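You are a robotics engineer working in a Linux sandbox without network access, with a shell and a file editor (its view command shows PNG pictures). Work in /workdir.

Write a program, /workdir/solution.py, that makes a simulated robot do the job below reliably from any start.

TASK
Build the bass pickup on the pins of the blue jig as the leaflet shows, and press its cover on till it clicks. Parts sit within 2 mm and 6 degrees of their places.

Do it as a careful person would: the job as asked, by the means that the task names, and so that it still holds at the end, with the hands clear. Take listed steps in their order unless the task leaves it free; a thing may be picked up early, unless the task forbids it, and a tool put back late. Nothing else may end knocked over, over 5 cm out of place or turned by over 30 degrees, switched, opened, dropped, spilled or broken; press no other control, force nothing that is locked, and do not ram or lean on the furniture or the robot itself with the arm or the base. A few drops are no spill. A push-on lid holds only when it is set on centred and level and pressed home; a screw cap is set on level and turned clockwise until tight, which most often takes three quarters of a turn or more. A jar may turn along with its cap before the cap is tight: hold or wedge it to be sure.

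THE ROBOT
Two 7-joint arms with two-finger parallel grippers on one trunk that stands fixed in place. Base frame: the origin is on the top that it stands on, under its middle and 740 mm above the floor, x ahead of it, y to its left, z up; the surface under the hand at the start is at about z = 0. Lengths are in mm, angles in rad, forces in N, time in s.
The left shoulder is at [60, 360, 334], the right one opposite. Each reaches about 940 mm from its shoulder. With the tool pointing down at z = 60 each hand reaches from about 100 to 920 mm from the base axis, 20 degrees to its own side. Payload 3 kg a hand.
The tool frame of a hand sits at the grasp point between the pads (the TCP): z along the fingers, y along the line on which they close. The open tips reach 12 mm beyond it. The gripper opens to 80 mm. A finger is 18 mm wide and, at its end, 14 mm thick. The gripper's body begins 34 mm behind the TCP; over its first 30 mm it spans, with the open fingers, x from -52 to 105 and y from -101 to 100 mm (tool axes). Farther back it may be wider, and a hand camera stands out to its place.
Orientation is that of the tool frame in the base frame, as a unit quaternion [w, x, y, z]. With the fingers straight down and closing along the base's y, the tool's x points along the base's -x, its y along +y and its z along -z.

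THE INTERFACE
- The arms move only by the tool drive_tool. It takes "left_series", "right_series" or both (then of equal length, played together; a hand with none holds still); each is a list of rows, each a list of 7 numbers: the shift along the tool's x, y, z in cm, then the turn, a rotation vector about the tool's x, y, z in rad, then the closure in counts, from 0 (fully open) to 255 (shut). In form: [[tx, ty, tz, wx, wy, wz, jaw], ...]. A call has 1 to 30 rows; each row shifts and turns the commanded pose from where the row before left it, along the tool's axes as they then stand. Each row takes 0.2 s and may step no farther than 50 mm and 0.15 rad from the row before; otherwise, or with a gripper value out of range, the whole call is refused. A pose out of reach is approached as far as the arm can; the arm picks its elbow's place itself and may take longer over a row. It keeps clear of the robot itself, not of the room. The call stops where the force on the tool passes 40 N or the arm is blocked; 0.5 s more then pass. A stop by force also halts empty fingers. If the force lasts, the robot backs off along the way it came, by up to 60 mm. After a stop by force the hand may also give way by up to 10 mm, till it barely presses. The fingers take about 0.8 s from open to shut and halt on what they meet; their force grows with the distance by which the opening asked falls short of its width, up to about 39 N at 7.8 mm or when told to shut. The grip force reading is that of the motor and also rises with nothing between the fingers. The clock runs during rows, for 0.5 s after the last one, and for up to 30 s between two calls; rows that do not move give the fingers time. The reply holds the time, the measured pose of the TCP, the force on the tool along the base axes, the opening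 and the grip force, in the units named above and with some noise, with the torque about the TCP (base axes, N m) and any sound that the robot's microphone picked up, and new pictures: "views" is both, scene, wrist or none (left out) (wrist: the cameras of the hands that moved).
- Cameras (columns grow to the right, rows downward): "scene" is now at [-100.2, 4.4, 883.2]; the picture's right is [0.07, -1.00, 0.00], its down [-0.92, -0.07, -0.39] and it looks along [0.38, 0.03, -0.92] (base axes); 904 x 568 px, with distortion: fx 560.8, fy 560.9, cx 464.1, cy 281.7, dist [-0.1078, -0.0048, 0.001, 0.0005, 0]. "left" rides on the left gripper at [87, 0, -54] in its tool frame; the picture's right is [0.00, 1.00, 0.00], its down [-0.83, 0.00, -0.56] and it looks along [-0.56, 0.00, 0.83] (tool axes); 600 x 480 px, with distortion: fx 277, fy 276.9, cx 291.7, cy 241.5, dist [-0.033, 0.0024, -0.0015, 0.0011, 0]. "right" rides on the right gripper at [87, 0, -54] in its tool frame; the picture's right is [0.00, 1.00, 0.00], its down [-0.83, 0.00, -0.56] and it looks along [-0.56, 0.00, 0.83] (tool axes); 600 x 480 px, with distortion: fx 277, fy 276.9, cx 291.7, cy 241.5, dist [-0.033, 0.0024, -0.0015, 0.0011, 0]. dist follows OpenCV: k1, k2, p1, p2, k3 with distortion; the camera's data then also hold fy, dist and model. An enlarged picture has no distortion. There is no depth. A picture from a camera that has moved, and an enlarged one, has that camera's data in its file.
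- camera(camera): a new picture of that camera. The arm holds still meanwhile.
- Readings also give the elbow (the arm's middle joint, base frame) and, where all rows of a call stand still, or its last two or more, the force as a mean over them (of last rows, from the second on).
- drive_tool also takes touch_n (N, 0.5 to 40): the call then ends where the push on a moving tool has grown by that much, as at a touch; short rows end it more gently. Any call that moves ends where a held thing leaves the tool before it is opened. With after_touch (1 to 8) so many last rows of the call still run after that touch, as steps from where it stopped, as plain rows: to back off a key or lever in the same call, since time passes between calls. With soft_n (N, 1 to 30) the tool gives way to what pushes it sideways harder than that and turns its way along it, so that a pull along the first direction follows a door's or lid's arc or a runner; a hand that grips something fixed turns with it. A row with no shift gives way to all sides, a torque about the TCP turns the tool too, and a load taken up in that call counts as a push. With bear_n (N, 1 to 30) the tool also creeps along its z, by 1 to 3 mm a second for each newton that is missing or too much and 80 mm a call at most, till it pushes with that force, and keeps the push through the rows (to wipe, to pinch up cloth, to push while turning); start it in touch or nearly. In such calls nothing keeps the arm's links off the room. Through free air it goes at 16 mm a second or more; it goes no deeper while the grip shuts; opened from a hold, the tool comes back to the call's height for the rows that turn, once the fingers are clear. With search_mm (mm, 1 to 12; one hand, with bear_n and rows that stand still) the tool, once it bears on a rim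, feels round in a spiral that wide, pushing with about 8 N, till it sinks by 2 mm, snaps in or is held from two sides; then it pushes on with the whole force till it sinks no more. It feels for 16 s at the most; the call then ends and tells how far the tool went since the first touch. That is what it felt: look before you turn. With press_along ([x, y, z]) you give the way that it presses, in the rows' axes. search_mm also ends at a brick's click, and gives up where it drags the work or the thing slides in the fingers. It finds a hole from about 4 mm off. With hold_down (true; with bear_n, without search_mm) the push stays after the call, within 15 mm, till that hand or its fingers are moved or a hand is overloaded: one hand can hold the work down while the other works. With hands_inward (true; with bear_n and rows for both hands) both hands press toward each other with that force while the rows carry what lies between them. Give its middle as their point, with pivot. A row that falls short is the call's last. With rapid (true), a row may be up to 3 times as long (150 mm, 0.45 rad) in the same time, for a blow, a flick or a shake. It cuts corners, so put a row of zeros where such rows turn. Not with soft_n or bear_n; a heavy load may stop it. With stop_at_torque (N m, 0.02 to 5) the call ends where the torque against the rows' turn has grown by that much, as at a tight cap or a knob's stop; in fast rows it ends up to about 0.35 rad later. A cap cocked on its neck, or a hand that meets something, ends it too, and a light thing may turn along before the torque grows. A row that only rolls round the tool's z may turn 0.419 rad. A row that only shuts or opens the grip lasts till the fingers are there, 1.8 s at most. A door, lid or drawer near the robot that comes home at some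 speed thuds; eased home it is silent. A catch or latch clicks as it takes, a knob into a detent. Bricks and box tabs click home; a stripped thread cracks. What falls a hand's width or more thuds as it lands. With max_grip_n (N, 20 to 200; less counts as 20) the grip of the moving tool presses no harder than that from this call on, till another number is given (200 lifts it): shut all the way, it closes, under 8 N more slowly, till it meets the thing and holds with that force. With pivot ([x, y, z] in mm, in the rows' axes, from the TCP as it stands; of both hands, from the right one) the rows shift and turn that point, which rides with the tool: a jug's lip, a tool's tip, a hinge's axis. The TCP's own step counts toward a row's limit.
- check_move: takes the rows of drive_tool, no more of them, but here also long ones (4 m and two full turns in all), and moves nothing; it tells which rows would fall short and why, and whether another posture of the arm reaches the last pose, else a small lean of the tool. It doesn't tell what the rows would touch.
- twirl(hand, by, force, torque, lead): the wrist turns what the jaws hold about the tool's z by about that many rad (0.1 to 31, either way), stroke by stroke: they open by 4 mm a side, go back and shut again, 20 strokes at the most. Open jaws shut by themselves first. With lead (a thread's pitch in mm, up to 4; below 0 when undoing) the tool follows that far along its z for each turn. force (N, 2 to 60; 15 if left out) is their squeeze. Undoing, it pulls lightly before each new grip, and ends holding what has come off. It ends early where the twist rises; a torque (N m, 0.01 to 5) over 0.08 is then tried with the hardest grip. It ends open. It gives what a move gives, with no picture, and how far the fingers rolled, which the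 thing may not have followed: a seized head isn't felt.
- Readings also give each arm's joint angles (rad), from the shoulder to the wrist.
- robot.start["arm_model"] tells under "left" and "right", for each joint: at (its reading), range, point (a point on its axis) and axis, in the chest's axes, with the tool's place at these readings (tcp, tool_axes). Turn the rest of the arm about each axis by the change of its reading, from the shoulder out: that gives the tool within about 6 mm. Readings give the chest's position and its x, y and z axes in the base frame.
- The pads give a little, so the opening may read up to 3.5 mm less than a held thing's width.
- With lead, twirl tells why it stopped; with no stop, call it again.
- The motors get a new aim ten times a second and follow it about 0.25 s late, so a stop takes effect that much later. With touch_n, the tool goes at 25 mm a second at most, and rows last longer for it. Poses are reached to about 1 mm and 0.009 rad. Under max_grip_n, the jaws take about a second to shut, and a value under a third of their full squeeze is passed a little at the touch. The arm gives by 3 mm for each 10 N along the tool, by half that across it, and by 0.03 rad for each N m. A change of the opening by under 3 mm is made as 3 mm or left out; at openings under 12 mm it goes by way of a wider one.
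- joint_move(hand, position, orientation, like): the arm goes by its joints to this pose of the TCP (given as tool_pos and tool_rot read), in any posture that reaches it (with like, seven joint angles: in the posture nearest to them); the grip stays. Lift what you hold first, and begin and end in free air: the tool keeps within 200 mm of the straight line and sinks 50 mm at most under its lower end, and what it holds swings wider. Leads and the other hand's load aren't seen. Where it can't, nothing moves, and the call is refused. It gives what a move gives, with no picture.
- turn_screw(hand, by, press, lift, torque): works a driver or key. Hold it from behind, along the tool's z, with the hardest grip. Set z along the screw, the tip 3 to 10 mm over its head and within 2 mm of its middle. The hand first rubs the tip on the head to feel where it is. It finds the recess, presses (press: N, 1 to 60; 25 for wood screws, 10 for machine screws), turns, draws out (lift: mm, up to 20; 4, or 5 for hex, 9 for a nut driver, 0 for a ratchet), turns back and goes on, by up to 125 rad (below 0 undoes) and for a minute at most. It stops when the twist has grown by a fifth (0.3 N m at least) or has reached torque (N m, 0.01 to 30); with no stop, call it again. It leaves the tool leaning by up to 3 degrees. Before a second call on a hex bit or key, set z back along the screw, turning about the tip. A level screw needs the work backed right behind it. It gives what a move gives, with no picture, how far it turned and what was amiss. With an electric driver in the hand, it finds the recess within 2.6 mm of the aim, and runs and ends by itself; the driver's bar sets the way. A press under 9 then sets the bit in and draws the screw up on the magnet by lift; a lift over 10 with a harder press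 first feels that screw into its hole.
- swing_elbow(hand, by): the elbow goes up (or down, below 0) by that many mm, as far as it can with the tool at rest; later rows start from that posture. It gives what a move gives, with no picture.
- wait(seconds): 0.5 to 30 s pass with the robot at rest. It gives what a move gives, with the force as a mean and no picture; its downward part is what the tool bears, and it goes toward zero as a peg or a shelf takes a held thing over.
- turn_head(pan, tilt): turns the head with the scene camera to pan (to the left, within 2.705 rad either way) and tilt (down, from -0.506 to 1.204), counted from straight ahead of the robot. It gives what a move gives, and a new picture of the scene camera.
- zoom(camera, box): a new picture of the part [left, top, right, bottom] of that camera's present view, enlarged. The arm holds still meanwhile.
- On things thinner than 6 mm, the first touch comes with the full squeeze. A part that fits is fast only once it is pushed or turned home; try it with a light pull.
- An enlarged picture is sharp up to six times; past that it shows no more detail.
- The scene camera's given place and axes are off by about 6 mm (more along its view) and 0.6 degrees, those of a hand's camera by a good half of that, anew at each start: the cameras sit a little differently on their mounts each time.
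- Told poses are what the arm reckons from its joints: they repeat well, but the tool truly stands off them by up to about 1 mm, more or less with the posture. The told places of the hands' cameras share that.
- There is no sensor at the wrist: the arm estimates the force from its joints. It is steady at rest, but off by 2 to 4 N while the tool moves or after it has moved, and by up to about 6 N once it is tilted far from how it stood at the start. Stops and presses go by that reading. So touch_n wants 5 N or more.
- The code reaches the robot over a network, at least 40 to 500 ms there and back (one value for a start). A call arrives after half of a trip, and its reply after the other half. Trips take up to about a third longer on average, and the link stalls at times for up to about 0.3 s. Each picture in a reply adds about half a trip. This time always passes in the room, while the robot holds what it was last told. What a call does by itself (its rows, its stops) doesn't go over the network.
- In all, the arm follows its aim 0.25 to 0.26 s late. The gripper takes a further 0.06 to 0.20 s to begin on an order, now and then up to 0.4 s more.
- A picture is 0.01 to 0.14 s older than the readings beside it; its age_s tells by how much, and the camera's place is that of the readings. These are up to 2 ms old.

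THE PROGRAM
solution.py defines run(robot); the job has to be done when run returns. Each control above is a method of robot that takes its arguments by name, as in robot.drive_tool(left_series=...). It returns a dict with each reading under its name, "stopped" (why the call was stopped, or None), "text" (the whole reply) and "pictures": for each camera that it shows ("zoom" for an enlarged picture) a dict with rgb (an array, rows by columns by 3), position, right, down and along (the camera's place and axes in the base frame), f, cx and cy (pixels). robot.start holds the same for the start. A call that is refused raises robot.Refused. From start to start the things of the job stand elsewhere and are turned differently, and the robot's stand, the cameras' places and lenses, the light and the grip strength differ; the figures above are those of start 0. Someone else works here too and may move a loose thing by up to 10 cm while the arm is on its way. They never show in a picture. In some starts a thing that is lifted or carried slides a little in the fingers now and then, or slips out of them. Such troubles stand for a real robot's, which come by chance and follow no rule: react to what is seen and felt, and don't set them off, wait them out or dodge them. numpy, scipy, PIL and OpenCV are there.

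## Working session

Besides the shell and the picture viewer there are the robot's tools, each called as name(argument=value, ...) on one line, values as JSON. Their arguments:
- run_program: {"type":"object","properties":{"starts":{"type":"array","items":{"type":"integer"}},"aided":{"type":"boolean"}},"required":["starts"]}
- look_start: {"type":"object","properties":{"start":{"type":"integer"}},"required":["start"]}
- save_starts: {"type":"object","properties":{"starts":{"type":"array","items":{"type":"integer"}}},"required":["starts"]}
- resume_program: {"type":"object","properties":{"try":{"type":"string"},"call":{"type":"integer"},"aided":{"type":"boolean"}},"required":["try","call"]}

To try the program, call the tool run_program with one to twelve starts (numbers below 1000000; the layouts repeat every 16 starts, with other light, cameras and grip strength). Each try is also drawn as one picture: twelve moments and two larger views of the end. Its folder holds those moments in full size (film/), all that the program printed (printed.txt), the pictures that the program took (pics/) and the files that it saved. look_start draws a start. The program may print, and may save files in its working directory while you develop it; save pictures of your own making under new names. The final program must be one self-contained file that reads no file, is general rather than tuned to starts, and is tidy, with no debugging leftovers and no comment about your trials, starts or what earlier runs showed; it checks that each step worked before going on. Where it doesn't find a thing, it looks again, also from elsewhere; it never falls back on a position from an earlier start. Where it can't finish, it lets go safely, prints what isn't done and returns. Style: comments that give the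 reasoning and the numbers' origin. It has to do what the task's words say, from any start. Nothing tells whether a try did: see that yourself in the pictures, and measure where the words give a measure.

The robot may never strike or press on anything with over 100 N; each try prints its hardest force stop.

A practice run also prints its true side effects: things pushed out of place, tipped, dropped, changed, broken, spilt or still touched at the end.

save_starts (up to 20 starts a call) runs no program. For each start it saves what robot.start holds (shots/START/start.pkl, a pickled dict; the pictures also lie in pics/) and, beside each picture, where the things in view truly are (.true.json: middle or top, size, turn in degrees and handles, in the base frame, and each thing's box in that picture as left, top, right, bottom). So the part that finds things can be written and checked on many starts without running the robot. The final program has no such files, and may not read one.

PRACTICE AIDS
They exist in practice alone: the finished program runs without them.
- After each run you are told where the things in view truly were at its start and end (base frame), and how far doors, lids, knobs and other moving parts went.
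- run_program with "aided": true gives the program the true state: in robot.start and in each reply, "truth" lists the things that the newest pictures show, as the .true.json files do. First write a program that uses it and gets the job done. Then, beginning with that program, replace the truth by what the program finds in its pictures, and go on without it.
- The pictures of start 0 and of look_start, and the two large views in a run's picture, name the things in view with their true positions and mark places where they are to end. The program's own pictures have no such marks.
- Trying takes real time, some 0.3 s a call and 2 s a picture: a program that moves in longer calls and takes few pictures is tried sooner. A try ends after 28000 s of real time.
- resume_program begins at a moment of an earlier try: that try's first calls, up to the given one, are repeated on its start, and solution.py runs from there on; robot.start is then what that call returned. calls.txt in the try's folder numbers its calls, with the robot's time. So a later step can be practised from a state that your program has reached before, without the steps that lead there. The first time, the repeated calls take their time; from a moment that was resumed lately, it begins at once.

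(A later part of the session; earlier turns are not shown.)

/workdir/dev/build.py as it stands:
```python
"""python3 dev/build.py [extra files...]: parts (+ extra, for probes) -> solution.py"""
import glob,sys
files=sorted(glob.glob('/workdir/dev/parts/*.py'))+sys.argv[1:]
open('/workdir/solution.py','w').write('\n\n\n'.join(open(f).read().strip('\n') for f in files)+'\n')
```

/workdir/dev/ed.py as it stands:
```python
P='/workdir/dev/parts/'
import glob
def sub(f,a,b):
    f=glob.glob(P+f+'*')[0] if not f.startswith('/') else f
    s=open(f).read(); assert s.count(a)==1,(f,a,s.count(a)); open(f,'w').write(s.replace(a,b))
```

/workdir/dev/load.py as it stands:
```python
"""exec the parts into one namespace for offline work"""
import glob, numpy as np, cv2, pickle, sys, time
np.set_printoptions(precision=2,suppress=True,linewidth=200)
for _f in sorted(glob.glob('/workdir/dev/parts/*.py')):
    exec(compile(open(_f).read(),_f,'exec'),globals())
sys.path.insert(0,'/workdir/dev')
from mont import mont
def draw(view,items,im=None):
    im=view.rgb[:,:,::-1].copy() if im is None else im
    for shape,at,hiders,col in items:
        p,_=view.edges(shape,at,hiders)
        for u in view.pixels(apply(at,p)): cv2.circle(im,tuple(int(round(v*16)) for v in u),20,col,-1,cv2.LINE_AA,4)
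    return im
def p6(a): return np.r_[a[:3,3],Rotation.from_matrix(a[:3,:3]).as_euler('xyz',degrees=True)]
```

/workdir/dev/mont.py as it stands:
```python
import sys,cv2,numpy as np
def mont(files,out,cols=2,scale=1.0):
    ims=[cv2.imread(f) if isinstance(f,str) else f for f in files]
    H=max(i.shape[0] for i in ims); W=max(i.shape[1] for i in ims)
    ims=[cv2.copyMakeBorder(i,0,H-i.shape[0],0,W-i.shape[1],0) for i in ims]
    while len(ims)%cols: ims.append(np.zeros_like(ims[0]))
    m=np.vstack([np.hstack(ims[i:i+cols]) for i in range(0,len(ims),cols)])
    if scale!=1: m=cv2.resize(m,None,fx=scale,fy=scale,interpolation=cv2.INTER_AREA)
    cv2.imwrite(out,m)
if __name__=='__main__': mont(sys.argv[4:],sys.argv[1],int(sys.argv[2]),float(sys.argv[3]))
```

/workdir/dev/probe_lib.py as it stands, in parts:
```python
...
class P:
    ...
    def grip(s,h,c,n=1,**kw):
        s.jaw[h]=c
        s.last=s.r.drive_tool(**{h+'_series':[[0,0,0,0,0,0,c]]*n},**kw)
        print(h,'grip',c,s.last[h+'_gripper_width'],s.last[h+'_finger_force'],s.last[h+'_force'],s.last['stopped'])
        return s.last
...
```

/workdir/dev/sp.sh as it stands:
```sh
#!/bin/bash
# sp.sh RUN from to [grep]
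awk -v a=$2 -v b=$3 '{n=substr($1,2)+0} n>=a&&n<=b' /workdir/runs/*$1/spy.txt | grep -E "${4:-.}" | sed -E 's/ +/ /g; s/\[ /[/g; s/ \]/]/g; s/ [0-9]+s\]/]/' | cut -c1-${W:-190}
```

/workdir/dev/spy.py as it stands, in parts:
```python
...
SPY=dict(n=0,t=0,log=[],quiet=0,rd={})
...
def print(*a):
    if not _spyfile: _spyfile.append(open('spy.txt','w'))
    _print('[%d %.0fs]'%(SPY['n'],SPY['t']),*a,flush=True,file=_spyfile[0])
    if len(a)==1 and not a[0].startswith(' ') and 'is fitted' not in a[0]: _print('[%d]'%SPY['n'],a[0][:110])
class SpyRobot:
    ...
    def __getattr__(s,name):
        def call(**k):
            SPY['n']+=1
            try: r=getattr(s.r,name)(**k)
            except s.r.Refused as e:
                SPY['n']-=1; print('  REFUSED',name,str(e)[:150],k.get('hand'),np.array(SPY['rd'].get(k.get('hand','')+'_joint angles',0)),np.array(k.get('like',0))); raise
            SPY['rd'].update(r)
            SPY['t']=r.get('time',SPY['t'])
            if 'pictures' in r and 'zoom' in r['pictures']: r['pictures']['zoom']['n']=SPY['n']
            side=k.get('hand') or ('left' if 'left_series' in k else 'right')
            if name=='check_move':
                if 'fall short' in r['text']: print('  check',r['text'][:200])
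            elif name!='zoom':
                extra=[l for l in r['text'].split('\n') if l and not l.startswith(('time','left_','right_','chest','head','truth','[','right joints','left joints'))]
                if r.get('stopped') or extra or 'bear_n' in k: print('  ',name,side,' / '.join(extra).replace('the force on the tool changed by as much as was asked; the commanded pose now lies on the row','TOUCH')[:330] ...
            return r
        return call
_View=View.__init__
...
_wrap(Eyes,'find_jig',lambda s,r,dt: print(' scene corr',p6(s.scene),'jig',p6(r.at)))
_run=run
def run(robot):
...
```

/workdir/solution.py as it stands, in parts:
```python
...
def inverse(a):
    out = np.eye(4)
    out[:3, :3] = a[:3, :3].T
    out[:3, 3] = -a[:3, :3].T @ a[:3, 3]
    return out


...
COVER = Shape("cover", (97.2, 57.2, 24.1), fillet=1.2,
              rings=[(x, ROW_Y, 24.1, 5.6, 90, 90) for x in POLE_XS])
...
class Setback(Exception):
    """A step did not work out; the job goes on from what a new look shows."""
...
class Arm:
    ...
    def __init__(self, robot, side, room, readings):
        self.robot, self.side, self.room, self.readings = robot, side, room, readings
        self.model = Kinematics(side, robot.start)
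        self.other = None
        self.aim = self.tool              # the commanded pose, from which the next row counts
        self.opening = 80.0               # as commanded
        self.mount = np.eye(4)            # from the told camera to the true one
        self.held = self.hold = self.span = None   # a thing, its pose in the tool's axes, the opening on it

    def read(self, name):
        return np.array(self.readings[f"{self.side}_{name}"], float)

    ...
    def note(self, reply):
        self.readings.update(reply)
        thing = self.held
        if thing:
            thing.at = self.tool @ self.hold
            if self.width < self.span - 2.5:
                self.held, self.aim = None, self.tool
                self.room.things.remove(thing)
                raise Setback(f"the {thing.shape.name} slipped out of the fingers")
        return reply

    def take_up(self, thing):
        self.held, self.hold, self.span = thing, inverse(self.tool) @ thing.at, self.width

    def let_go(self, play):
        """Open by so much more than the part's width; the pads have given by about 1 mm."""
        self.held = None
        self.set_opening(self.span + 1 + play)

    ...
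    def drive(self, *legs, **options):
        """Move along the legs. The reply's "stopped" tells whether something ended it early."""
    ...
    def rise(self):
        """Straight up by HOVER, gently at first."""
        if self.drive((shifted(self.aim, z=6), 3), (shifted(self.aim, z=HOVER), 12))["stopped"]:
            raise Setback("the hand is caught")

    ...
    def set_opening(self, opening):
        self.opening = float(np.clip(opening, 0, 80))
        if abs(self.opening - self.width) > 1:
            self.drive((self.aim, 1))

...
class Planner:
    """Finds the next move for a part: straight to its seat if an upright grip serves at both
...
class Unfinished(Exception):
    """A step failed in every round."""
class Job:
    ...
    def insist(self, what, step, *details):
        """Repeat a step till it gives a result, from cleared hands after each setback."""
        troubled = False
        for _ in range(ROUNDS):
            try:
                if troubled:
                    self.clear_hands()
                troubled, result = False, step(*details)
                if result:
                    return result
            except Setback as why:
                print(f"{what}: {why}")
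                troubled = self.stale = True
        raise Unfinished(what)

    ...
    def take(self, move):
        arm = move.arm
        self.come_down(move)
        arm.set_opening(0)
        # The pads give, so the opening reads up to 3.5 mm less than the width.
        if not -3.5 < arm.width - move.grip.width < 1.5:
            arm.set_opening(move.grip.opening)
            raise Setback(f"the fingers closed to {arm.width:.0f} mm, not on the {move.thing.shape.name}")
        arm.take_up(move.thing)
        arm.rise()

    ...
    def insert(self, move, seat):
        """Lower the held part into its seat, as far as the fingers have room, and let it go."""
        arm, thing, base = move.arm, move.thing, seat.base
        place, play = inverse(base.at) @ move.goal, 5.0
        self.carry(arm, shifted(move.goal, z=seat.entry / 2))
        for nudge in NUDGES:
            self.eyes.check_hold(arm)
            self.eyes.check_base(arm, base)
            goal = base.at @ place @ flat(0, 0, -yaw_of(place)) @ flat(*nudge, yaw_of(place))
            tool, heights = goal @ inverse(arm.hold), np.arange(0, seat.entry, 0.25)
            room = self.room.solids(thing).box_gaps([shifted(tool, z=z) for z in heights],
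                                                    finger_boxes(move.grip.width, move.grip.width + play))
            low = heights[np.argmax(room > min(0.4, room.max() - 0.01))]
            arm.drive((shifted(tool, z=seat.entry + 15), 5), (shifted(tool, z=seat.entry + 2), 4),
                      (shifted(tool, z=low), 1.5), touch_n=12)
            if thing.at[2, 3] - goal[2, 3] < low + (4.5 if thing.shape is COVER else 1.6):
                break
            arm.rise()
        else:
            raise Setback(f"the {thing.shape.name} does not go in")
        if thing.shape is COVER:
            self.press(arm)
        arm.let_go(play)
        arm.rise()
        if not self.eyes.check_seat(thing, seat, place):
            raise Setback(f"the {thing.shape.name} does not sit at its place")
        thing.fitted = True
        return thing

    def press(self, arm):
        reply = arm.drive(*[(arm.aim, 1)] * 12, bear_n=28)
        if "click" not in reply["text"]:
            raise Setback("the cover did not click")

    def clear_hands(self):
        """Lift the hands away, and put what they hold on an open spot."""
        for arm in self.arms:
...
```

```bash
cd /workdir; W=330 dev/sp.sh 019_start14 305 322 "check_|drive"; echo;  dev/sp.sh 019_start14 30 305 "touch_n.: 12|SEAT" | sed -E "s/drive \{'touch_n': 12\} //; s/ T .*//"; echo; W=300 dev/sp.sh 019_start5 58 69 ; W=300 dev/sp.sh 019_start5 136 156 "drive|took|joint|FIND|slip"
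```

```text
[307] drive {'touch_n': 8} off [-0.08 0.02 0.46 -0.06 0.1 -0.09] F [-0.4 0.5 -0.4] T [-0.17 0.17 0.03] z 19.6
[312] fit check_hold cover pic 312 sup 0.82 d [-0.69 -0.3 0.07 0.04 -0.09 -0.11] at [341.27 -7.98 75.24 -0.39 0.16 89.65]
[313] fit check_base baseplate pic 313 sup 0.96 d [-0.04 -0.1 0.49 -0. 0.05 -0.54] at [340.58 -6.83 20.09 -0. 0.05 -89.92]
[314] drive {'touch_n': 12} off [-0.07 0.47 -1.54 0.12 -0.13 -0.04] F [-0.9 0.9 1.7] T [-0.24 0.03 -0.04] z 43.3
[315] drive_tool left heard: snap F [-10.2, 7.8, 28.0] w 56.7
[315] drive {'bear_n': 28} off [0.23 0.06 -0.24 0.12 0.03 -0.04] F [-10.2 7.8 28.] T [0.09 0.1 -0.05] z 42.0
[319] drive_tool left stopped in row 13 (left hand): TOUCH's line, as far along as the tool got F [-1.2, -2.3, -2.0] w 56.7
[319] drive {'touch_n': 8} off [-0.11 0.44 -3.03 -0.19 -0.07 -0.06] F [-1.2 -2.3 -2.] T [0.13 0.1 0.01] z 22.1

[38] off [-0.07 -0.18 -1.26 0.01 0.26 0.05] F [0.1 -0.3 4.4]
[44] SEAT baseplate True [-0.54 1. 0.25 -0.21 -0.27 0.26]
[56] off [0.53 -0.42 -0.29 0.14 -0.02 -0.] F [0.2 -1. 1.2]
[62] SEAT spacer True [0.48 -0.12 0.52 -1.06 -0.08 0.06]
[79] off [0.03 0.12 0.08 -0.18 -0.06 -0.13] F [-1.2 -1.9 -0.2]
[85] SEAT spacer True [0.41 -0.16 0.16 0.49 0.13 -0.03]
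[97] off [-0.14 -0.01 0.15 0.02 0.17 -0.07] F [-1.7 0.5 -0.9]
[103] SEAT magnet True [0.02 -0.04 0.02 -0.44 -0.09 0.02]
[115] off [-0.53 0.15 -0.38 -0.03 0.24 -0.02] F [-1.8 -0.5 0.4]
[121] SEAT coil True [0.46 -0.31 0.16 -0.68 -0.08 0.]
[136] off [-0.33 -0.04 -0.34 0.13 0.04 0.05] F [0.9 0. 0.8]
[142] SEAT coil True [0.06 0.62 0.23 0.87 -0.32 0.1]
[156] off [0.41 -0.68 0.03 0.42 -0.19 0.03] F [1.1 -0.8 1.9]
[162] SEAT pole True [-0.15 0.09 0.38 -0.57 -0.26 -0.]
[175] off [-0.11 -0.36 0.68 0.16 0.04 -0.06] F [1.3 -0.1 1.1]
[181] SEAT pole True [-0.1 0.19 0.39 -0.71 -0.07 0.]
[195] off [0.38 0.2 -0.11 0.03 -0.27 0.15] F [-1. 1.1 0.]
[201] SEAT pole True [0.15 0.11 0.45 -0.01 0.55 0.]
[215] off [0.2 0.04 0.73 0.03 0.16 0.05] F [0.4 0.3 0.9]
[221] SEAT pole True [-0.03 0.03 0.7 0.04 -0.19 -0.]
[232] off [-0.08 0.06 -0.28 0.08 -0.22 0.09] F [0.5 0.2 2.]
[238] SEAT pole True [0.12 -0.05 0.28 0.24 0.46 -0.]
[252] off [0.2 -0.43 -0.63 -0.15 -0.09 -0.1] F [-2.1 -0.6 0.5]
[258] SEAT pole True [-0.05 0.08 0.94 -0.21 -0.45 -0.]
[275] off [0.14 0.43 -0.35 -0.13 -0.05 0.2] F [-2. 0.7 -1.]
[281] SEAT pole True [-0.18 0.16 0.04 -0.36 -0.69 -0.]
[295] off [-0.21 0.7 -0.69 0.08 0.14 -0.01] F [-0.9 -1.1 -0.2]
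[301] SEAT pole True [-0.02 -0.1 0.08 0.56 0.03 0.]

[60] fit check_base baseplate pic 60 sup 0.91 d [-0.13 -0.52 -0.03 0.01 0.2 -0.22] at [338.98 -7.71 19.86 0.01 0.2 89.98]
[61] fit check_seat spacer pic 61 sup 0.97 d [-0.77 0.42 0.06 -0.47 0.17 0.01] at [359.51 -8.48 21.82 -0.46 0.37 89.99]
[61] SEAT spacer True [-0.77 0.42 0.06 -0.47 0.17 0.01]
[61] the spacer is fitted
[61] PLAN spacer [457. -216.] carry right lean -0 yaw 110 open 14.8 cost 1.0 to [196. 80.] q [0.44 0.27 0. 2.63 -0. 0.24 -1.49] 0.9s
[63] fit examine spacer pic 63 sup 0.92 d [-0.23 -0.37 0.05 -0. -0.02 -0.49] at [456.35 -215.76 0.07 -0.04 0.01 109.62]
[64] PLAN spacer [456. -216.] carry right lean -0 yaw 110 open 14.8 cost 0.8 to [196. 80.] q [0.44 0.27 0. 2.63 0. 0.24 -1.48] 0.8s
[67] drive {'touch_n': 8} off [-0.18 0.49 0.57 0.16 0.03 -0.01] F [2.2 -0.3 0.7] T [0.04 0.12 -0.04] z 15.0
[69] fitting the spacer: the fingers closed to 15 mm, not on the spacer
[143] drive {'touch_n': 8} off [0.1 -0.54 0.34 0.12 -0.3 0.01] F [-0.1 -0.6 -0.8] T [0.12 0.09 -0.02] z 21.6
[144] took coil w 22.6 hold [19.1 0.49 21.86 -179.98 0.41 -0.01]
[146] joint_move left stopped (left hand): the held thing left the tool; the commanded pose is now the measured one F [0.4, -1.2, 0.6] w 0.0
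[146] fitting the coil: the coil slipped out of the fingers
[153] FIND {'block': 1, 'cover': 1, 'coil': 1, 'pole': 8} -> bl(251,-193|86) co(440,61|79) po(478,-86|84) po(358,-168|84) po(474,-57|81) po(153,-128|82) po(204,-325|81) po(256,-80|66) po(259,-23|66) po(215,-8|67) 3.4s
```

```bash
cd /workdir; for r in 018_start5 019_start5 019_start14; do echo $r; dev/sp.sh $r 0 320 "check_hold" | cut -d' ' -f1,4,8-15; done; sed -n '64,70p;141,147p' runs/019_start5/calls.txt | tr '\n' ';'; dev/sp.sh 019_start5 69 100 "PLAN|took|examine"; python3 dev/ov.py 019_start5 pics/m.png 2 .8 63 -148 >/dev/null; ls runs/019_start5/film
```

```text
018_start5
[34] baseplate 0.97 d [-0.02 -0.22 0.83 -0.1 -0. 0.19]
[52] spacer 0.85 d [-2.63 -0.03 0.15 -0.23 -0.26 -0.03]
[83] spacer 0.90 d [0.12 0.04 -0.14 0.23 -0.15 -0.18]
[105] magnet 1.00 d [0.29 0.2 -0.02 0.22 -0.32 -0.06]
019_start5
[35] baseplate 0.96 d [-0.01 -0.09 0.29 -0.08 0.1 0.21]
[53] spacer 0.85 d [0.2 -0.23 0.28 0.25 0.01 0.09]
[89] spacer 0.98 d [0.04 0.21 -0.22 0.02 0.12 -0.04]
[110] magnet 1.00 d [1.34 0.1 0.49 0.68 -0.24 0.08]
[128] coil 1.00 d [0.11 0.32 -0.01 -0.05 0.01 0.23]
019_start14
[36] baseplate 0.98 d [-0.89 0.32 -0.32 0.06 -0.18 0.03]
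[54] spacer 0.87 d [0.04 -0.1 0.11 0.36 -0.07 0.05]
[77] spacer 0.99 d [2.29 0.08 0.81 -0.34 0.48 -0.13]
[95] magnet 1.00 d [-0.28 -0.27 0.66 -0.15 0.23 -0.12]
[113] coil 1.00 d [-0.78 -0.16 -0.84 -0.12 0.19 0.1]
[134] coil 0.98 d [0.09 -0.18 -0.25 -0.09 0.05 0.09]
[154] pole 0.87 d [0.52 0.44 -1.32 0.38 0.35 -0.]
[173] pole 0.82 d [-0.28 0.17 -0.03 -0.39 0.55 0.]
[193] pole 0.98 d [-0.45 0.14 -0.09 -0.16 0.11 -0.]
[213] pole 0.79 d [0.12 -0.33 -0.17 -0.12 -0.36 -0.]
[213] pole 0.80 d [0.07 -0.35 -0.12 -0.1 -0.42 -0.]
[230] pole 0.91 d [-0.4 0.05 0.1 -0.08 -0.22 0.]
[250] pole 0.96 d [-0.02 -0.75 0.42 0.04 0.1 -0.]
[273] pole 1.00 d [0.39 -0.57 -0.37 0.14 0.13 -0.]
[293] pole 0.97 d [0.4 -0.13 0.36 0.06 -0.02 0.]
[312] cover 0.82 d [-0.69 -0.3 0.07 0.04 -0.09 -0.11]
64 84.2 s zoom;65 86.7 s drive_tool;66 86.9 s check_move;67 89.4 s drive_tool;68 90.5 s drive_tool;69 91.6 s drive_tool;70 93.3 s drive_tool;141 200.4 s drive_tool;142 200.7 s check_move;143 203.1 s drive_tool;144 204.4 s drive_tool;145 206.1 s drive_tool;146 207.8 s joint_move;147 209.4 s joint_move;[77] PLAN spacer [409. -198.] seat left lean -0 yaw -67 open 14.8 cost 1.2 to [318. -8.] q [1.01 0.72 0. 1.76 -0. 0.66 -0.15] 0.6s
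[81] fit examine spacer pic 81 sup 1.00 d [-0.39 0. 0.18 -0. 0.09 -0.53] at [409.41 -197.14 0.18 -0.07 0.11 112.94]
[82] fit examine magnet pic 82 sup 0.83 d [0.29 -0.25 0.18 -0.03 -0.02 0.27] at [384.04 -306.24 0.12 -0.12 -0.01 46.53]
[82] fit examine pole pic 82 sup 0.76 d [-0.44 0.11 -0.04 0.03 0.02 -0.] at [358.55 -167.12 -0.08 0.04 0.01 0.]
[82] PLAN spacer [409. -197.] seat left lean -0 yaw -67 open 14.8 cost 0.6 to [318. -8.] q [1.01 0.72 0. 1.77 -0. 0.65 -0.16] 0.5s
[86] took spacer w 5.4 hold [0.03 0.25 15.52 179.8 0.11 0.07]
[97] PLAN magnet [384. -306.] seat left lean -0 yaw -133 open 21.2 cost 1.1 to [340. -7.] q [1.12 0.96 0. 1.31 -0. 0.87 -1.21] 0.5s
[100] fit examine magnet pic 100 sup 0.76 d [-0.44 -0.04 -0.42 -0.01 -0. -0.35] at [383.76 -306.58 -0.29 -0.13 -0.01 46.17]
00_0s.png
01_29s.png
02_54s.png
03_80s.png
04_108s.png
05_139s.png
06_168s.png
07_209s.png
08_264s.png
09_331s.png
10_409s.png
11_495s.pngTraceback (most recent call last):
  File "/workdir/dev/ov.py", line 18, in <module>
    im=cv2.imread(png(r,abs(n)))
                  ~~~^^^^^^^^^^
  File "/workdir/dev/ov.py", line 10, in png
    return fs[calls.index(n)-len(calls)]
              ~~~~~~~~~~~^^^
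ValueError: 148 is not in list
```

```bash
cd /workdir; grep -h heard runs/01[589]*/spy.txt | cut -c1-100; python3 - <<'EOF'
exec(open('/workdir/dev/ed.py').read())
sub('60','''        self.readings.update(reply)
        thing = self.held
''','''        self.readings.update(reply)
        self.clicked |= any(line.startswith("heard") and ("snap" in line or "click" in line)
                            for line in reply["text"].splitlines())
        thing = self.held
''')
sub('60','''        self.held = self.hold = self.span = None ''','''        self.clicked = False              # a click was heard since the last thing was taken up
        self.held = self.hold = self.span = None ''')
sub('60','''        self.held, self.hold, self.span = thing, inverse(self.tool) @ thing.at, self.width
''','''        self.held, self.hold, self.span, self.clicked = thing, inverse(self.tool) @ thing.at, self.width, False
''')
sub('80','''            self.press(arm)
        arm.let_go(play)
        arm.rise()
''','''            arm.drive(*[(arm.aim, 1)] * 12, bear_n=28)
        arm.let_go(play)
        arm.rise()
        if thing.shape is COVER and not arm.clicked:
            raise Setback("the cover did not click")
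''')
sub('80','''    def press(self, arm):
        reply = arm.drive(*[(arm.aim, 1)] * 12, bear_n=28)
        if "click" not in reply["text"]:
            raise Setback("the cover did not click")

''','')
sub('80','''            arm.set_opening(move.grip.opening)
            raise Setback(f"the fingers closed to {arm.width:.0f} mm, not on the {move.thing.shape.name}")''','''            arm.set_opening(max(move.grip.opening, arm.width + 5))
            raise Setback(f"the fingers did not close on the {move.thing.shape.name}")''')
S='/workdir/dev/spy.py'
sub(S,"            return r\n","""                if 'left the tool' in (r.get('stopped') or ''):
                    SPY['n']+=2; s.r.wait(seconds=1); t=s.r.camera(camera=side); print('  SLIP at',r[side+'_tool_pos'],[(x['name'],x['centre'],x['yaw'],x['tilt']) for x in t.get('truth',[]) if np.hypot(*(np.array(x['centre'])-r[side+'_tool_pos'])[:2])<90])
            return r
""")
sub('80','''        raise Unfinished(what)''','''        raise Unfinished(what)''')
sub(S,"_run=run","""_nm=Planner.next_move
def _nm2(s,seat):
    try: return _nm(s,seat)
    except Setback as e:
        SPY['lost']=SPY.get('lost',0)+1
        if SPY['lost']>=2: raise Unfinished('DEV '+str(e))
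        raise
Planner.next_move=_nm2
_run=run""")
EOF
python3 dev/build.py dev/spy.py;  python3 -c "import ast;ast.parse(open('solution.py').read())"
```

```text
[315 617s]    drive_tool left heard: snap F [-10.2, 7.8, 28.0] w 56.7
```

run_program(starts=[0,1,2,3], aided=true)

```text
start 0: the program ran to its end; ended at 593 s after 450 calls; force stops 0; side effects: none; picture: runs/020_start0/film.png
truly, at the start (base frame, mm): brass baseplate middle [264.0, 72.0, 7.0], turned 60.0 degrees; ceramic bar magnet middle [493.0, -178.0, 4.0], turned -86.0 degrees; maple spacer middle [318.0, -162.0, 4.0], turned -101.0 degrees; wound coil middle [197.0, -49.0, 7.0], turned 169.0 degrees; maple spacer middle [438.0, -168.0, 4.0], turned -89.0 degrees; wound coil middle [317.0, 224.0, 7.0], turned -108.0 degrees; steel pole piece middle [236.0, -90.0, 12.0], turned 108.0 degrees; steel pole piece middle [416.0, -55.0, 12.0], turned 31.0 degrees; steel pole piece middle [78.0, -246.0, 12.0], turned -119.0 degrees; steel pole piece middle [432.0, -101.0, 12.0], turned -77.0 degrees; steel pole piece middle [103.0, -172.0, 12.0], turned 13.0 degrees; steel pole piece middle [354.0, -158.0, 12.0], turned -111.0 degrees; steel pole piece middle [294.0, -34.0, 12.0], turned 142.0 degrees; steel pole piece middle [427.0, -274.0, 12.0], turned -46.0 degrees; cream pickup cover middle [430.0, 185.0, 12.0], turned -66.0 degrees; bass pickup leaflet middle [623.0, -24.0, 133.0], turned -88.0 degrees
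truly, at the end (base frame, mm): brass baseplate middle [340.0, -8.0, 27.0], turned 90.0 degrees; ceramic bar magnet middle [340.0, -7.0, 26.0], turned -89.0 degrees; wound coil middle [353.0, -8.0, 37.0], turned 90.0 degrees; maple spacer middle [320.0, -8.0, 26.0], turned -90.0 degrees; wound coil middle [329.0, -8.0, 37.0], turned -90.0 degrees; steel pole piece middle [352.0, 21.0, 37.0], turned 110.0 degrees; steel pole piece middle [353.0, -17.0, 37.0], turned -40.0 degrees; steel pole piece middle [78.0, -246.0, 12.0], turned -119.0 degrees; steel pole piece middle [352.0, 2.0, 37.0], turned -139.0 degrees; steel pole piece middle [329.0, -18.0, 37.0], turned 149.0 degrees; steel pole piece middle [329.0, -36.0, 37.0], turned -44.0 degrees; steel pole piece middle [352.0, -36.0, 37.0], turned -128.0 degrees; steel pole piece middle [329.0, 2.0, 37.0], turned 17.0 degrees; cream pickup cover middle [430.0, 185.0, 12.0], turned -66.0 degrees; ukulele neck leaflet middle [627.0, 448.0, 133.0], turned -90.0 degrees
[297] fitting the pole: the robot finds no way there
[312] fitting the pole: the robot finds no way there
[325] fitting the pole: the robot finds no way there
[338] fitting the pole: the robot finds no way there
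[352] fitting the pole: the robot finds no way there
[366] fitting the pole: the robot finds no way there
[379] fitting the pole: the robot finds no way there
[392] fitting the pole: the robot finds no way there
[392] not done: fitting the pole, and the steps after it

start 1: the program ran to its end; ended at 514 s after 375 calls; force stops 0; side effects: none; picture: runs/020_start1/film.png
truly, at the start (base frame, mm): brass baseplate middle [223.0, 66.0, 7.0], turned -1.0 degrees; ceramic bar magnet middle [445.0, 38.0, 4.0], turned -166.0 degrees; maple spacer middle [510.0, -105.0, 4.0], turned -88.0 degrees; wound coil middle [143.0, -90.0, 7.0], turned 159.0 degrees; maple spacer middle [397.0, -213.0, 4.0], turned -80.0 degrees; wound coil middle [328.0, 192.0, 7.0], turned -107.0 degrees; steel pole piece middle [330.0, -245.0, 12.0], turned 11.0 degrees; steel pole piece middle [297.0, -336.0, 12.0], turned -115.0 degrees; steel pole piece middle [342.0, -160.0, 12.0], turned -123.0 degrees; steel pole piece middle [500.0, -282.0, 12.0], turned 53.0 degrees; steel pole piece middle [214.0, -51.0, 12.0], turned 23.0 degrees; steel pole piece middle [227.0, -90.0, 12.0], turned -49.0 degrees; steel pole piece middle [407.0, -65.0, 12.0], turned -150.0 degrees; steel pole piece middle [227.0, -302.0, 12.0], turned -37.0 degrees; cream pickup cover middle [462.0, 162.0, 12.0], turned -84.0 degrees; bass pickup leaflet middle [633.0, -38.0, 133.0], turned -89.0 degrees
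truly, at the end (base frame, mm): brass baseplate middle [340.0, -8.0, 27.0], turned -90.0 degrees; ceramic bar magnet middle [445.0, 38.0, 4.0], turned -166.0 degrees; maple spacer middle [508.0, -101.0, 3.0], turned -83.0 degrees; wound coil middle [143.0, -90.0, 7.0], turned 159.0 degrees; maple spacer middle [319.0, -8.0, 26.0], turned -90.0 degrees; wound coil middle [328.0, 192.0, 7.0], turned -107.0 degrees; steel pole piece middle [330.0, -245.0, 12.0], turned 11.0 degrees; steel pole piece middle [297.0, -336.0, 12.0], turned -115.0 degrees; steel pole piece middle [342.0, -160.0, 12.0], turned -123.0 degrees; steel pole piece middle [500.0, -282.0, 12.0], turned 53.0 degrees; steel pole piece middle [214.0, -51.0, 12.0], turned 23.0 degrees; steel pole piece middle [227.0, -90.0, 12.0], turned -49.0 degrees; steel pole piece middle [407.0, -65.0, 12.0], turned -150.0 degrees; steel pole piece middle [227.0, -302.0, 12.0], turned -37.0 degrees; cream pickup cover middle [462.0, 162.0, 12.0], turned -84.0 degrees; ukulele neck leaflet middle [627.0, 448.0, 133.0], turned -90.0 degrees
[61] fitting the spacer: the spacer is not where it was seen
[109] fitting the spacer: the spacer is not where it was seen
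[372] not done: fitting the spacer, and the steps after it

start 2: the program ran to its end; ended at 419 s after 287 calls; force stops 0; side effects: none; picture: runs/020_start2/film.png
truly, at the start (base frame, mm): brass baseplate middle [147.0, -77.0, 7.0], turned 10.0 degrees; ceramic bar magnet middle [360.0, 67.0, 4.0], turned 49.0 degrees; maple spacer middle [285.0, -265.0, 4.0], turned -107.0 degrees; wound coil middle [240.0, 155.0, 7.0], turned 82.0 degrees; maple spacer middle [346.0, -268.0, 4.0], turned -92.0 degrees; wound coil middle [357.0, -149.0, 7.0], turned -11.0 degrees; steel pole piece middle [221.0, 53.0, 12.0], turned 110.0 degrees; steel pole piece middle [353.0, -69.0, 12.0], turned 177.0 degrees; steel pole piece middle [109.0, -176.0, 12.0], turned -151.0 degrees; steel pole piece middle [219.0, -144.0, 12.0], turned -16.0 degrees; steel pole piece middle [420.0, -31.0, 12.0], turned -65.0 degrees; steel pole piece middle [384.0, -27.0, 12.0], turned 145.0 degrees; steel pole piece middle [400.0, -305.0, 12.0], turned -56.0 degrees; cream pickup cover middle [158.0, 166.0, 12.0], turned -110.0 degrees; bass pickup leaflet middle [547.0, -80.0, 133.0], turned -90.0 degrees; ukulele neck leaflet middle [577.0, 398.0, 133.0], turned -90.0 degrees
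truly, at the end (base frame, mm): brass baseplate middle [291.0, -58.0, 27.0], turned 90.0 degrees; maple spacer middle [312.0, -57.0, 26.0], turned -90.0 degrees; wound coil middle [279.0, -57.0, 37.0], turned 90.0 degrees; maple spacer middle [270.0, -57.0, 26.0], turned -90.0 degrees; wound coil middle [303.0, -57.0, 37.0], turned -90.0 degrees; steel pole piece middle [303.0, -85.0, 37.0], turned 87.0 degrees; steel pole piece middle [303.0, -28.0, 37.0], turned -80.0 degrees; steel pole piece middle [303.0, -48.0, 37.0], turned -160.0 degrees; steel pole piece middle [303.0, -66.0, 37.0], turned 55.0 degrees; cream pickup cover middle [158.0, 166.0, 12.0], turned -110.0 degrees; ukulele neck leaflet middle [577.0, 398.0, 133.0], turned -90.0 degrees
[279] fitting the pole: no grip fits the pole
[287] not done: DEV no grip fits the pole, and the steps after it

start 3: the program ran to its end; ended at 756 s after 470 calls; force stops 0; side effects: none; picture: runs/020_start3/film.png
truly, at the start (base frame, mm): brass baseplate middle [170.0, 111.0, 7.0], turned -179.0 degrees; ceramic bar magnet middle [395.0, -127.0, 4.0], turned -154.0 degrees; maple spacer middle [282.0, -224.0, 4.0], turned -125.0 degrees; wound coil middle [286.0, 117.0, 7.0], turned -94.0 degrees; maple spacer middle [379.0, -278.0, 4.0], turned -100.0 degrees; wound coil middle [345.0, 11.0, 7.0], turned -81.0 degrees; steel pole piece middle [126.0, -32.0, 12.0], turned -95.0 degrees; steel pole piece middle [330.0, -293.0, 12.0], turned -167.0 degrees; steel pole piece middle [449.0, -270.0, 12.0], turned -132.0 degrees; steel pole piece middle [373.0, -219.0, 5.0], turned -101.0 degrees; steel pole piece middle [236.0, -95.0, 12.0], turned 93.0 degrees; steel pole piece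 middle [388.0, -25.0, 12.0], turned 135.0 degrees; steel pole piece middle [212.0, 29.0, 12.0], turned -126.0 degrees; steel pole piece middle [209.0, -61.0, 12.0], turned -123.0 degrees; cream pickup cover middle [394.0, 170.0, 12.0], turned 98.0 degrees; ukulele neck leaflet middle [577.0, 398.0, 133.0], turned -90.0 degrees
truly, at the end (base frame, mm): brass baseplate middle [290.0, -58.0, 27.0], turned 90.0 degrees; ceramic bar magnet middle [290.0, -58.0, 26.0], turned -90.0 degrees; maple spacer middle [269.0, -58.0, 26.0], turned -90.0 degrees; wound coil middle [278.0, -59.0, 37.0], turned -91.0 degrees; maple spacer middle [311.0, -58.0, 26.0], turned -90.0 degrees; wound coil middle [302.0, -58.0, 37.0], turned -91.0 degrees; steel pole piece middle [278.0, -30.0, 37.0], turned -12.0 degrees; steel pole piece middle [302.0, -67.0, 37.0], turned 147.0 degrees; steel pole piece middle [302.0, -49.0, 37.0], turned 115.0 degrees; steel pole piece middle [302.0, -86.0, 37.0], turned -133.0 degrees; steel pole piece middle [277.0, -87.0, 37.0], turned 3.0 degrees; steel pole piece middle [278.0, -49.0, 37.0], turned 135.0 degrees; steel pole piece middle [302.0, -30.0, 37.0], turned -169.0 degrees; steel pole piece middle [277.0, -69.0, 37.0], turned -167.0 degrees; cream pickup cover middle [290.0, -58.0, 34.0], turned 90.0 degrees; ukulele neck leaflet middle [577.0, 398.0, 133.0], turned -90.0 degrees
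[115] fitting the coil: the coil slipped out of the fingers
[204] fitting the pole: the pole is not where it was seen
[225] fitting the pole: the pole is not where it was seen
[394] fitting the pole: the pole is not where it was seen
[467] the pickup is built and its cover has clicked
```

```bash
cd /workdir; dev/sp.sh 020_start0 0 330 "PLAN.*(drag|carry)|REFUSED|SLIP|stopped" | sed 's/joint_move it found no way there; nothing moved//' | head -24; dev/sp.sh 020_start0 290 392 "PLAN"; echo; dev/sp.sh 020_start1 50 135 "PLAN|examine|REFUSED|SLIP|stopped|FIND" | cut -c1-150 | head -30
```

```text
[82] PLAN magnet [493. -178.] drag left lean -0 yaw 4 open 0.0 cost 0.5 to [443. -178.] q [0.89 0.79 -0. 1.61 0. 0.74 0.96] 0.6s
[85] PLAN magnet [493. -178.] drag left lean -0 yaw 4 open 0.0 cost 0.3 to [443. -178.] q [0.89 0.8 -0. 1.61 0. 0.74 0.96] 0.6s
[291] PLAN pole [78. -248.] carry left lean -28 yaw -137 open 17.4 cost 2.5 to [268. 104.] q [0.79 0.73 0.68 2.17 -0.01 0.13 -1.09] 1.4s
[291] REFUSED  left [0.89 0.22 0.02 2.51 -0.01 0.41 -2.22] [0.79 0.73 0.68 2.17 -0.01 0.13 -1.09]
[292] REFUSED  left [0.87 -0.03 0.04 2.5 0. 0.68 -2.23] [0.79 0.73 0.68 2.17 -0.01 0.13 -1.09]
[294] REFUSED  left [0.83 0.27 0.37 2.28 -0.01 0.55 -1.66] [0.79 0.73 0.68 2.17 -0.01 0.13 -1.09]
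[294] REFUSED  left [0.83 0.27 0.37 2.28 -0.01 0.55 -1.66] [0.79 0.73 0.68 2.17 -0.01 0.13 -1.09]
[295] REFUSED  left [0.34 0.1 0.86 2.23 0.02 0.78 -1.66] [0.79 0.73 0.68 2.17 -0.01 0.13 -1.09]
[297] REFUSED  left [0.57 0.32 0.75 2.13 0.09 0.59 -1.44] [0.79 0.73 0.68 2.17 -0.01 0.13 -1.09]
[297] REFUSED  left [0.57 0.32 0.75 2.13 0.09 0.59 -1.44] [0.79 0.73 0.68 2.17 -0.01 0.13 -1.09]
[304] PLAN pole [78. -248.] carry left lean 55 yaw 44 open 17.4 cost 3.3 to [268. 104.] q [0.3 1.23 1.05 2.24 -0.02 -0.06 1.6] 1.5s
[307] REFUSED  left [0.2 0.6 0.72 2.19 0.06 0.5 1.05] [0.27 1.15 1.11 2.28 0.06 -0.04 1.6]
[307] REFUSED  left [0.2 0.6 0.72 2.19 0.06 0.5 1.05] [0.27 1.15 1.11 2.28 0.06 -0.04 1.6]
[309] REFUSED  left [0.18 0.79 0.97 2.22 0.13 0.32 1.29] [0.3 1.23 1.05 2.24 -0.02 -0.06 1.6]
[309] REFUSED  left [0.18 0.79 0.97 2.22 0.13 0.32 1.29] [0.3 1.23 1.05 2.24 -0.02 -0.06 1.6]
[310] REFUSED  left [0.04 0.55 1.15 2.23 0.32 0.5 1.28] [0.3 1.23 1.05 2.24 -0.02 -0.06 1.6]
[312] REFUSED  left [0.07 0.77 1.22 2.21 0.27 0.33 1.42] [0.3 1.23 1.05 2.24 -0.02 -0.06 1.6]
[312] REFUSED  left [0.07 0.77 1.22 2.21 0.27 0.33 1.42] [0.3 1.23 1.05 2.24 -0.02 -0.06 1.6]
[319] PLAN pole [78. -248.] carry left lean -28 yaw -91 open 17.4 cost 3.5 to [268. 104.] q [1.4 0.64 -0.05 2.04 -1.44 -0.13 1.25] 1.4s
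[320] REFUSED  left [0.58 0.07 0.1 2.17 -0.73 0.61 0.64] [1.4 0.64 -0.05 2.04 -1.44 -0.13 1.25]
[321] REFUSED  left [0.96 0.35 0.06 2.11 -1.09 0.25 0.95] [1.4 0.64 -0.05 2.04 -1.44 -0.13 1.25]
[321] REFUSED  left [0.96 0.35 0.06 2.11 -1.09 0.25 0.95] [1.4 0.64 -0.05 2.04 -1.44 -0.13 1.25]
[322] REFUSED  left [1.17 0.55 0.21 2.14 -1.26 -0.02 0.99] [1.4 0.64 -0.05 2.04 -1.44 -0.13 1.25]
[323] REFUSED  left [1.02 0.47 0.38 2.2 -1.09 0.05 0.81] [1.4 0.64 -0.05 2.04 -1.44 -0.13 1.25]
[291] PLAN pole [78. -248.] carry left lean -28 yaw -137 open 17.4 cost 2.5 to [268. 104.] q [0.79 0.73 0.68 2.17 -0.01 0.13 -1.09] 1.4s
[304] PLAN pole [78. -248.] carry left lean 55 yaw 44 open 17.4 cost 3.3 to [268. 104.] q [0.3 1.23 1.05 2.24 -0.02 -0.06 1.6] 1.5s
[319] PLAN pole [78. -248.] carry left lean -28 yaw -91 open 17.4 cost 3.5 to [268. 104.] q [1.4 0.64 -0.05 2.04 -1.44 -0.13 1.25] 1.4s
[332] PLAN pole [78. -248.] carry left lean -28 yaw -136 open 17.4 cost 4.8 to [268. 104.] q [0.79 0.73 0.68 2.17 -0.01 0.12 -1.09] 1.6s
[344] PLAN pole [78. -248.] carry left lean 55 yaw 44 open 17.4 cost 5.3 to [268. 104.] q [0.3 1.23 1.05 2.24 -0.02 -0.06 1.6] 1.5s
[359] PLAN pole [78. -248.] carry right lean 55 yaw 89 open 17.4 cost 5.4 to [244. -40.] q [1.68 0.13 -0.18 2.94 -0.03 1.04 -0.03] 1.4s
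[373] PLAN pole [78. -248.] carry left lean -28 yaw -91 open 17.4 cost 5.5 to [268. 104.] q [1.4 0.64 -0.04 2.04 -1.45 -0.13 1.25] 1.5s
[386] PLAN pole [78. -248.] carry left lean -28 yaw -136 open 17.4 cost 6.8 to [268. 104.] q [0.79 0.73 0.68 2.17 -0.01 0.12 -1.09] 1.8s

[57] FIND {'block': 1, 'cover': 1, 'coil': 2, 'magnet': 1, 'spacer': 2, 'pole': 8} -> bl(252,-195|94) co(463,163|94) co(141,-91|96) co(328,193|98) ma(
[57] PLAN spacer [399. -216.] seat left lean -0 yaw -80 open 14.8 cost 1.2 to [319. -9.] q [1.04 0.75 0. 1.72 0. 0.68 -0.36] 0.5s
[61] fit examine spacer pic 61 sup 0.03 d [-0.13 0.2 -0. 0. -0. -0.01] at [392.79 -209.82 0.21 0.03 0.07 101.23]
[69] FIND {'block': 1, 'cover': 1, 'coil': 2, 'magnet': 1, 'spacer': 3, 'pole': 8} -> bl(252,-195|95) co(463,163|94) co(141,-91|97) co(328,193|98) ma(
[69] PLAN spacer [381. -290.] seat left lean -0 yaw -81 open 14.8 cost 1.3 to [319. -9.] q [1.11 0.91 0. 1.42 0. 0.82 -0.29] 0.4s
[73] fit examine spacer pic 73 sup 1.00 d [-0.34 -0.17 0.04 -0. 0.07 -0.2] at [379.29 -285.93 0.17 -0.01 0.14 99.23]
[74] fit examine pole pic 74 sup 0.85 d [-0.17 -0.11 0.1 0.03 -0.05 0.] at [330.27 -244.5 0.09 0.05 -0.04 -0.]
[74] PLAN spacer [379. -286.] seat left lean -0 yaw -81 open 14.8 cost 0.7 to [319. -9.] q [1.11 0.89 0. 1.44 -0. 0.81 -0.3] 0.5s
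[90] PLAN spacer [509. -106.] drag left lean -0 yaw 4 open 0.0 cost 2.7 to [459. -106.] q [0.8 0.69 0. 1.82 -0. 0.64 0.87] 0.5s
[92] fit examine spacer pic 92 sup 0.80 d [0.3 -0.61 -0.18 0.03 0. -0.37] at [505.36 -103.78 0.08 0. 0.04 93.24]
[92] PLAN spacer [505. -104.] drag left lean -0 yaw 3 open 0.0 cost 2.4 to [455. -104.] q [0.81 0.68 0. 1.84 -0. 0.63 0.86] 0.3s
[104] FIND {'block': 1, 'cover': 1, 'coil': 2, 'magnet': 1, 'spacer': 2, 'pole': 8} -> bl(252,-195|94) co(463,163|93) co(141,-91|96) co(328,193|97) ma
[104] PLAN spacer [509. -106.] drag right lean -25 yaw 19 open 0.0 cost 4.2 to [459. -106.] q [0.78 0.46 -0.21 2.54 0.07 -0.28 0.2] 0.6s
[109] fit examine spacer pic 109 sup 0.51 d [0.17 -0.39 0.09 -0.04 0. -0.24] at [504.16 -107.42 0.33 -0.06 0.03 93.83]
[117] FIND {'block': 1, 'cover': 1, 'coil': 2, 'magnet': 1, 'spacer': 3, 'pole': 8} -> bl(252,-195|95) co(463,163|95) co(141,-91|97) co(328,193|98) ma
[127] FIND {'spacer': 3} -> 0.2s
```

```bash
cd /workdir; W=330 dev/sp.sh 020_start2 0 60 "FIND"; dev/sp.sh 020_start2 200 290 "PLAN|REFUSED|SLIP|stopped"; echo; W=250 dev/sp.sh 020_start3 100 400 "PLAN.*(drag|carry|LYING)|REFUSED|SLIP|stopped|not where|sup 0.[0-4]"; W=330 dev/sp.sh 020_start3 0 400 "FIND" | sed -E 's/\{.*\}//' | cut -c1-260
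```

```text
[13] FIND {'jig': 1} -> ji(302,-56|93) 0.9s
[24] FIND {'block': 1, 'cover': 1, 'baseplate': 1, 'coil': 2, 'magnet': 1, 'spacer': 2, 'pole': 8} -> bl(200,-243|87) co(157,165|92) ba(145,-77|93) co(239,154|95) co(355,-149|94) ma(359,66|96) sp(283,-265|100) sp(344,-269|98) po(398,-306|89) po(217,-144|83) po(383,-28|80) po(351,-70|79) po(107,-175|79) po(418,-32|73) po(219,52|6
[34] FIND {'pole': 1} -> po(88,-7|74) 0.6s
[206] PLAN pole [217. -144.] seat left lean -0 yaw -23 open 17.4 cost 0.8 to [303. -28.] q [1.27 0.42 0. 2.29 -0. 0.43 0.87] 1.1s
[208] PLAN pole [218. -144.] seat left lean -0 yaw -23 open 17.4 cost 0.7 to [303. -28.] q [1.27 0.42 -0. 2.29 0. 0.44 0.87] 1.0s
[224] PLAN pole [219. 52.] seat left lean -0 yaw -157 open 17.4 cost 1.6 to [279. -86.] q [1.09 0.1 0. 2.88 -0. 0.17 -1.65] 1.1s
[226] PLAN pole [221. 53.] seat left lean -0 yaw -157 open 17.4 cost 1.5 to [279. -86.] q [1.09 0.1 0. 2.88 0. 0.17 -1.66] 1.3s
[242] PLAN pole [107. -175.] seat left lean -0 yaw -90 open 17.4 cost 3.1 to [279. -67.] q [0.67 0.61 0.76 2.21 -0.77 0.61 0.43] 1.2s
[244] PLAN pole [109. -175.] seat left lean -0 yaw -90 open 17.4 cost 2.8 to [279. -67.] q [0.8 0.55 0.64 2.22 -0.63 0.55 0.34] 1.0s
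[260] PLAN pole [400. -302.] seat left lean -0 yaw -23 open 17.4 cost 1.0 to [279. -48.] q [1.1 0.95 -0. 1.3 0. 0.89 0.7] 1.3s
[263] PLAN pole [400. -305.] seat left lean -0 yaw -23 open 17.4 cost 0.7 to [279. -48.] q [1.1 0.96 0. 1.28 -0. 0.91 0.7] 1.4s

[113] drive_tool left stopped in row 5 (left hand): the held thing left the tool; the commanded pose is now the measured one F [-0.7, -0.8, 2.7] w 0.0
[115] SLIP at [341.9, 28.7, 57.7] [('wound coil', [343.0, 19.0, 7.0], -68.0, 0), ('steel pole piece', [388.0, -25.0, 12.0], 135.0, 0)]
[204] fitting the pole: the pole is not where it was seen
[222] PLAN pole [309. 14.] carry right lean 45 yaw 88 open 17.4 cost 2.6 to [196. -64.] q [1.06 0.58 0.06 1.97 -0.33 1.34 -0.22] 1.5s
[225] fit examine pole pic 225 sup 0.40 d [0.82 0.28 0.09 0.03 -0.03 -0.] at [298.52 16.06 0.11 0.04 -0.03 -0.]
[225] fitting the pole: the pole is not where it was seen
[279] PLAN pole [126. -35.] carry left lean -28 yaw 134 open 17.4 cost 1.6 to [316. 80.] q [1.33 0.33 0. 2.41 0.31 0.86 -2.88] 1.3s
[281] PLAN pole [125. -33.] carry left lean -28 yaw 134 open 17.4 cost 1.4 to [316. 80.] q [1.32 0.32 0. 2.41 0.31 0.86 -2.88] 1.6s
[289] drive_tool left stopped in row 13 (left hand): TOUCH's line, as far along as the tool got F [-0.8, 0.5, 1.7] w 8.4
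[295] fit examine pole pic 295 sup 0.24 d [1.45 0.57 0.08 0.01 0.01 -0.] at [311.13 17.78 0.09 0.02 0.01 0.]
[310] PLAN pole [370. -219.] LYING carry left lean 51 yaw 171 open 17.4 cost 4.2 to [316. 80.] q [0.63 0.84 0.66 1.91 -1.87 1.09 -0.78] 0.3s
[314] PLAN pole [374. -221.] LYING carry left lean 51 yaw 169 open 17.4 cost 3.5 to [316. 80.] q [0.91 0.73 0.32 1.9 -1.75 0.87 -0.75] 0.3s
[332] fit examine pole pic 332 sup 0.29 d [-1.55 -0.3 0.17 -0.01 -0.01 0.] at [302.59 9. 0.18 0. -0. -0.]
[389] PLAN pole [310. 11.] carry right lean 55 yaw 89 open 16.9 cost 5.0 to [196. -64.] q [1.16 0.69 -0.03 1.83 -0.32 1.53 -0.24] 1.1s
[394] fit examine pole pic 394 sup 0.47 d [-1.01 0.35 -0. -0. -0. 0.] at [298.13 9.65 0.01 0.01 0. 0.]
[394] fitting the pole: the pole is not where it was seen
[13] FIND  -> ji(281,-45|95) 0.9s
[24] FIND  -> bl(203,-243|85) co(392,168|95) ba(169,108|90) co(284,115|100) co(343,10|99) ma(393,-126|91) sp(281,-224|97) sp(378,-276|86) po(446,-267|88) po(329,-291|86) po(385,-26|72) po(235,-97|70) po(126,-35|71) po(208,-63|66) po(211,26|66
[123] FIND  -> bl(203,-243|85) co(392,168|95) co(284,115|100) co(341,17|100) po(446,-267|88) po(329,-291|88) po(385,-26|72) po(126,-35|71) po(235,-97|68) po(208,-63|65) poL(371,-219|71) po(211,26|66) 2.6s
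[212] FIND  -> bl(203,-243|85) co(392,168|95) po(446,-267|89) po(329,-291|88) po(385,-26|73) po(126,-35|73) poL(371,-219|73) po(211,26|64) 3.0s
[222] FIND  -> po(309,14|64) 0.7s
[233] FIND  -> bl(203,-243|86) co(392,168|95) po(446,-267|88) po(329,-291|89) po(385,-26|74) po(126,-35|72) poL(370,-219|72) po(211,26|64) 2.8s
[243] FIND  -> po(309,14|66) 0.9s
[253] FIND  -> 0.5s
[256] FIND  -> 0.2s
[259] FIND  -> 0.1s
```

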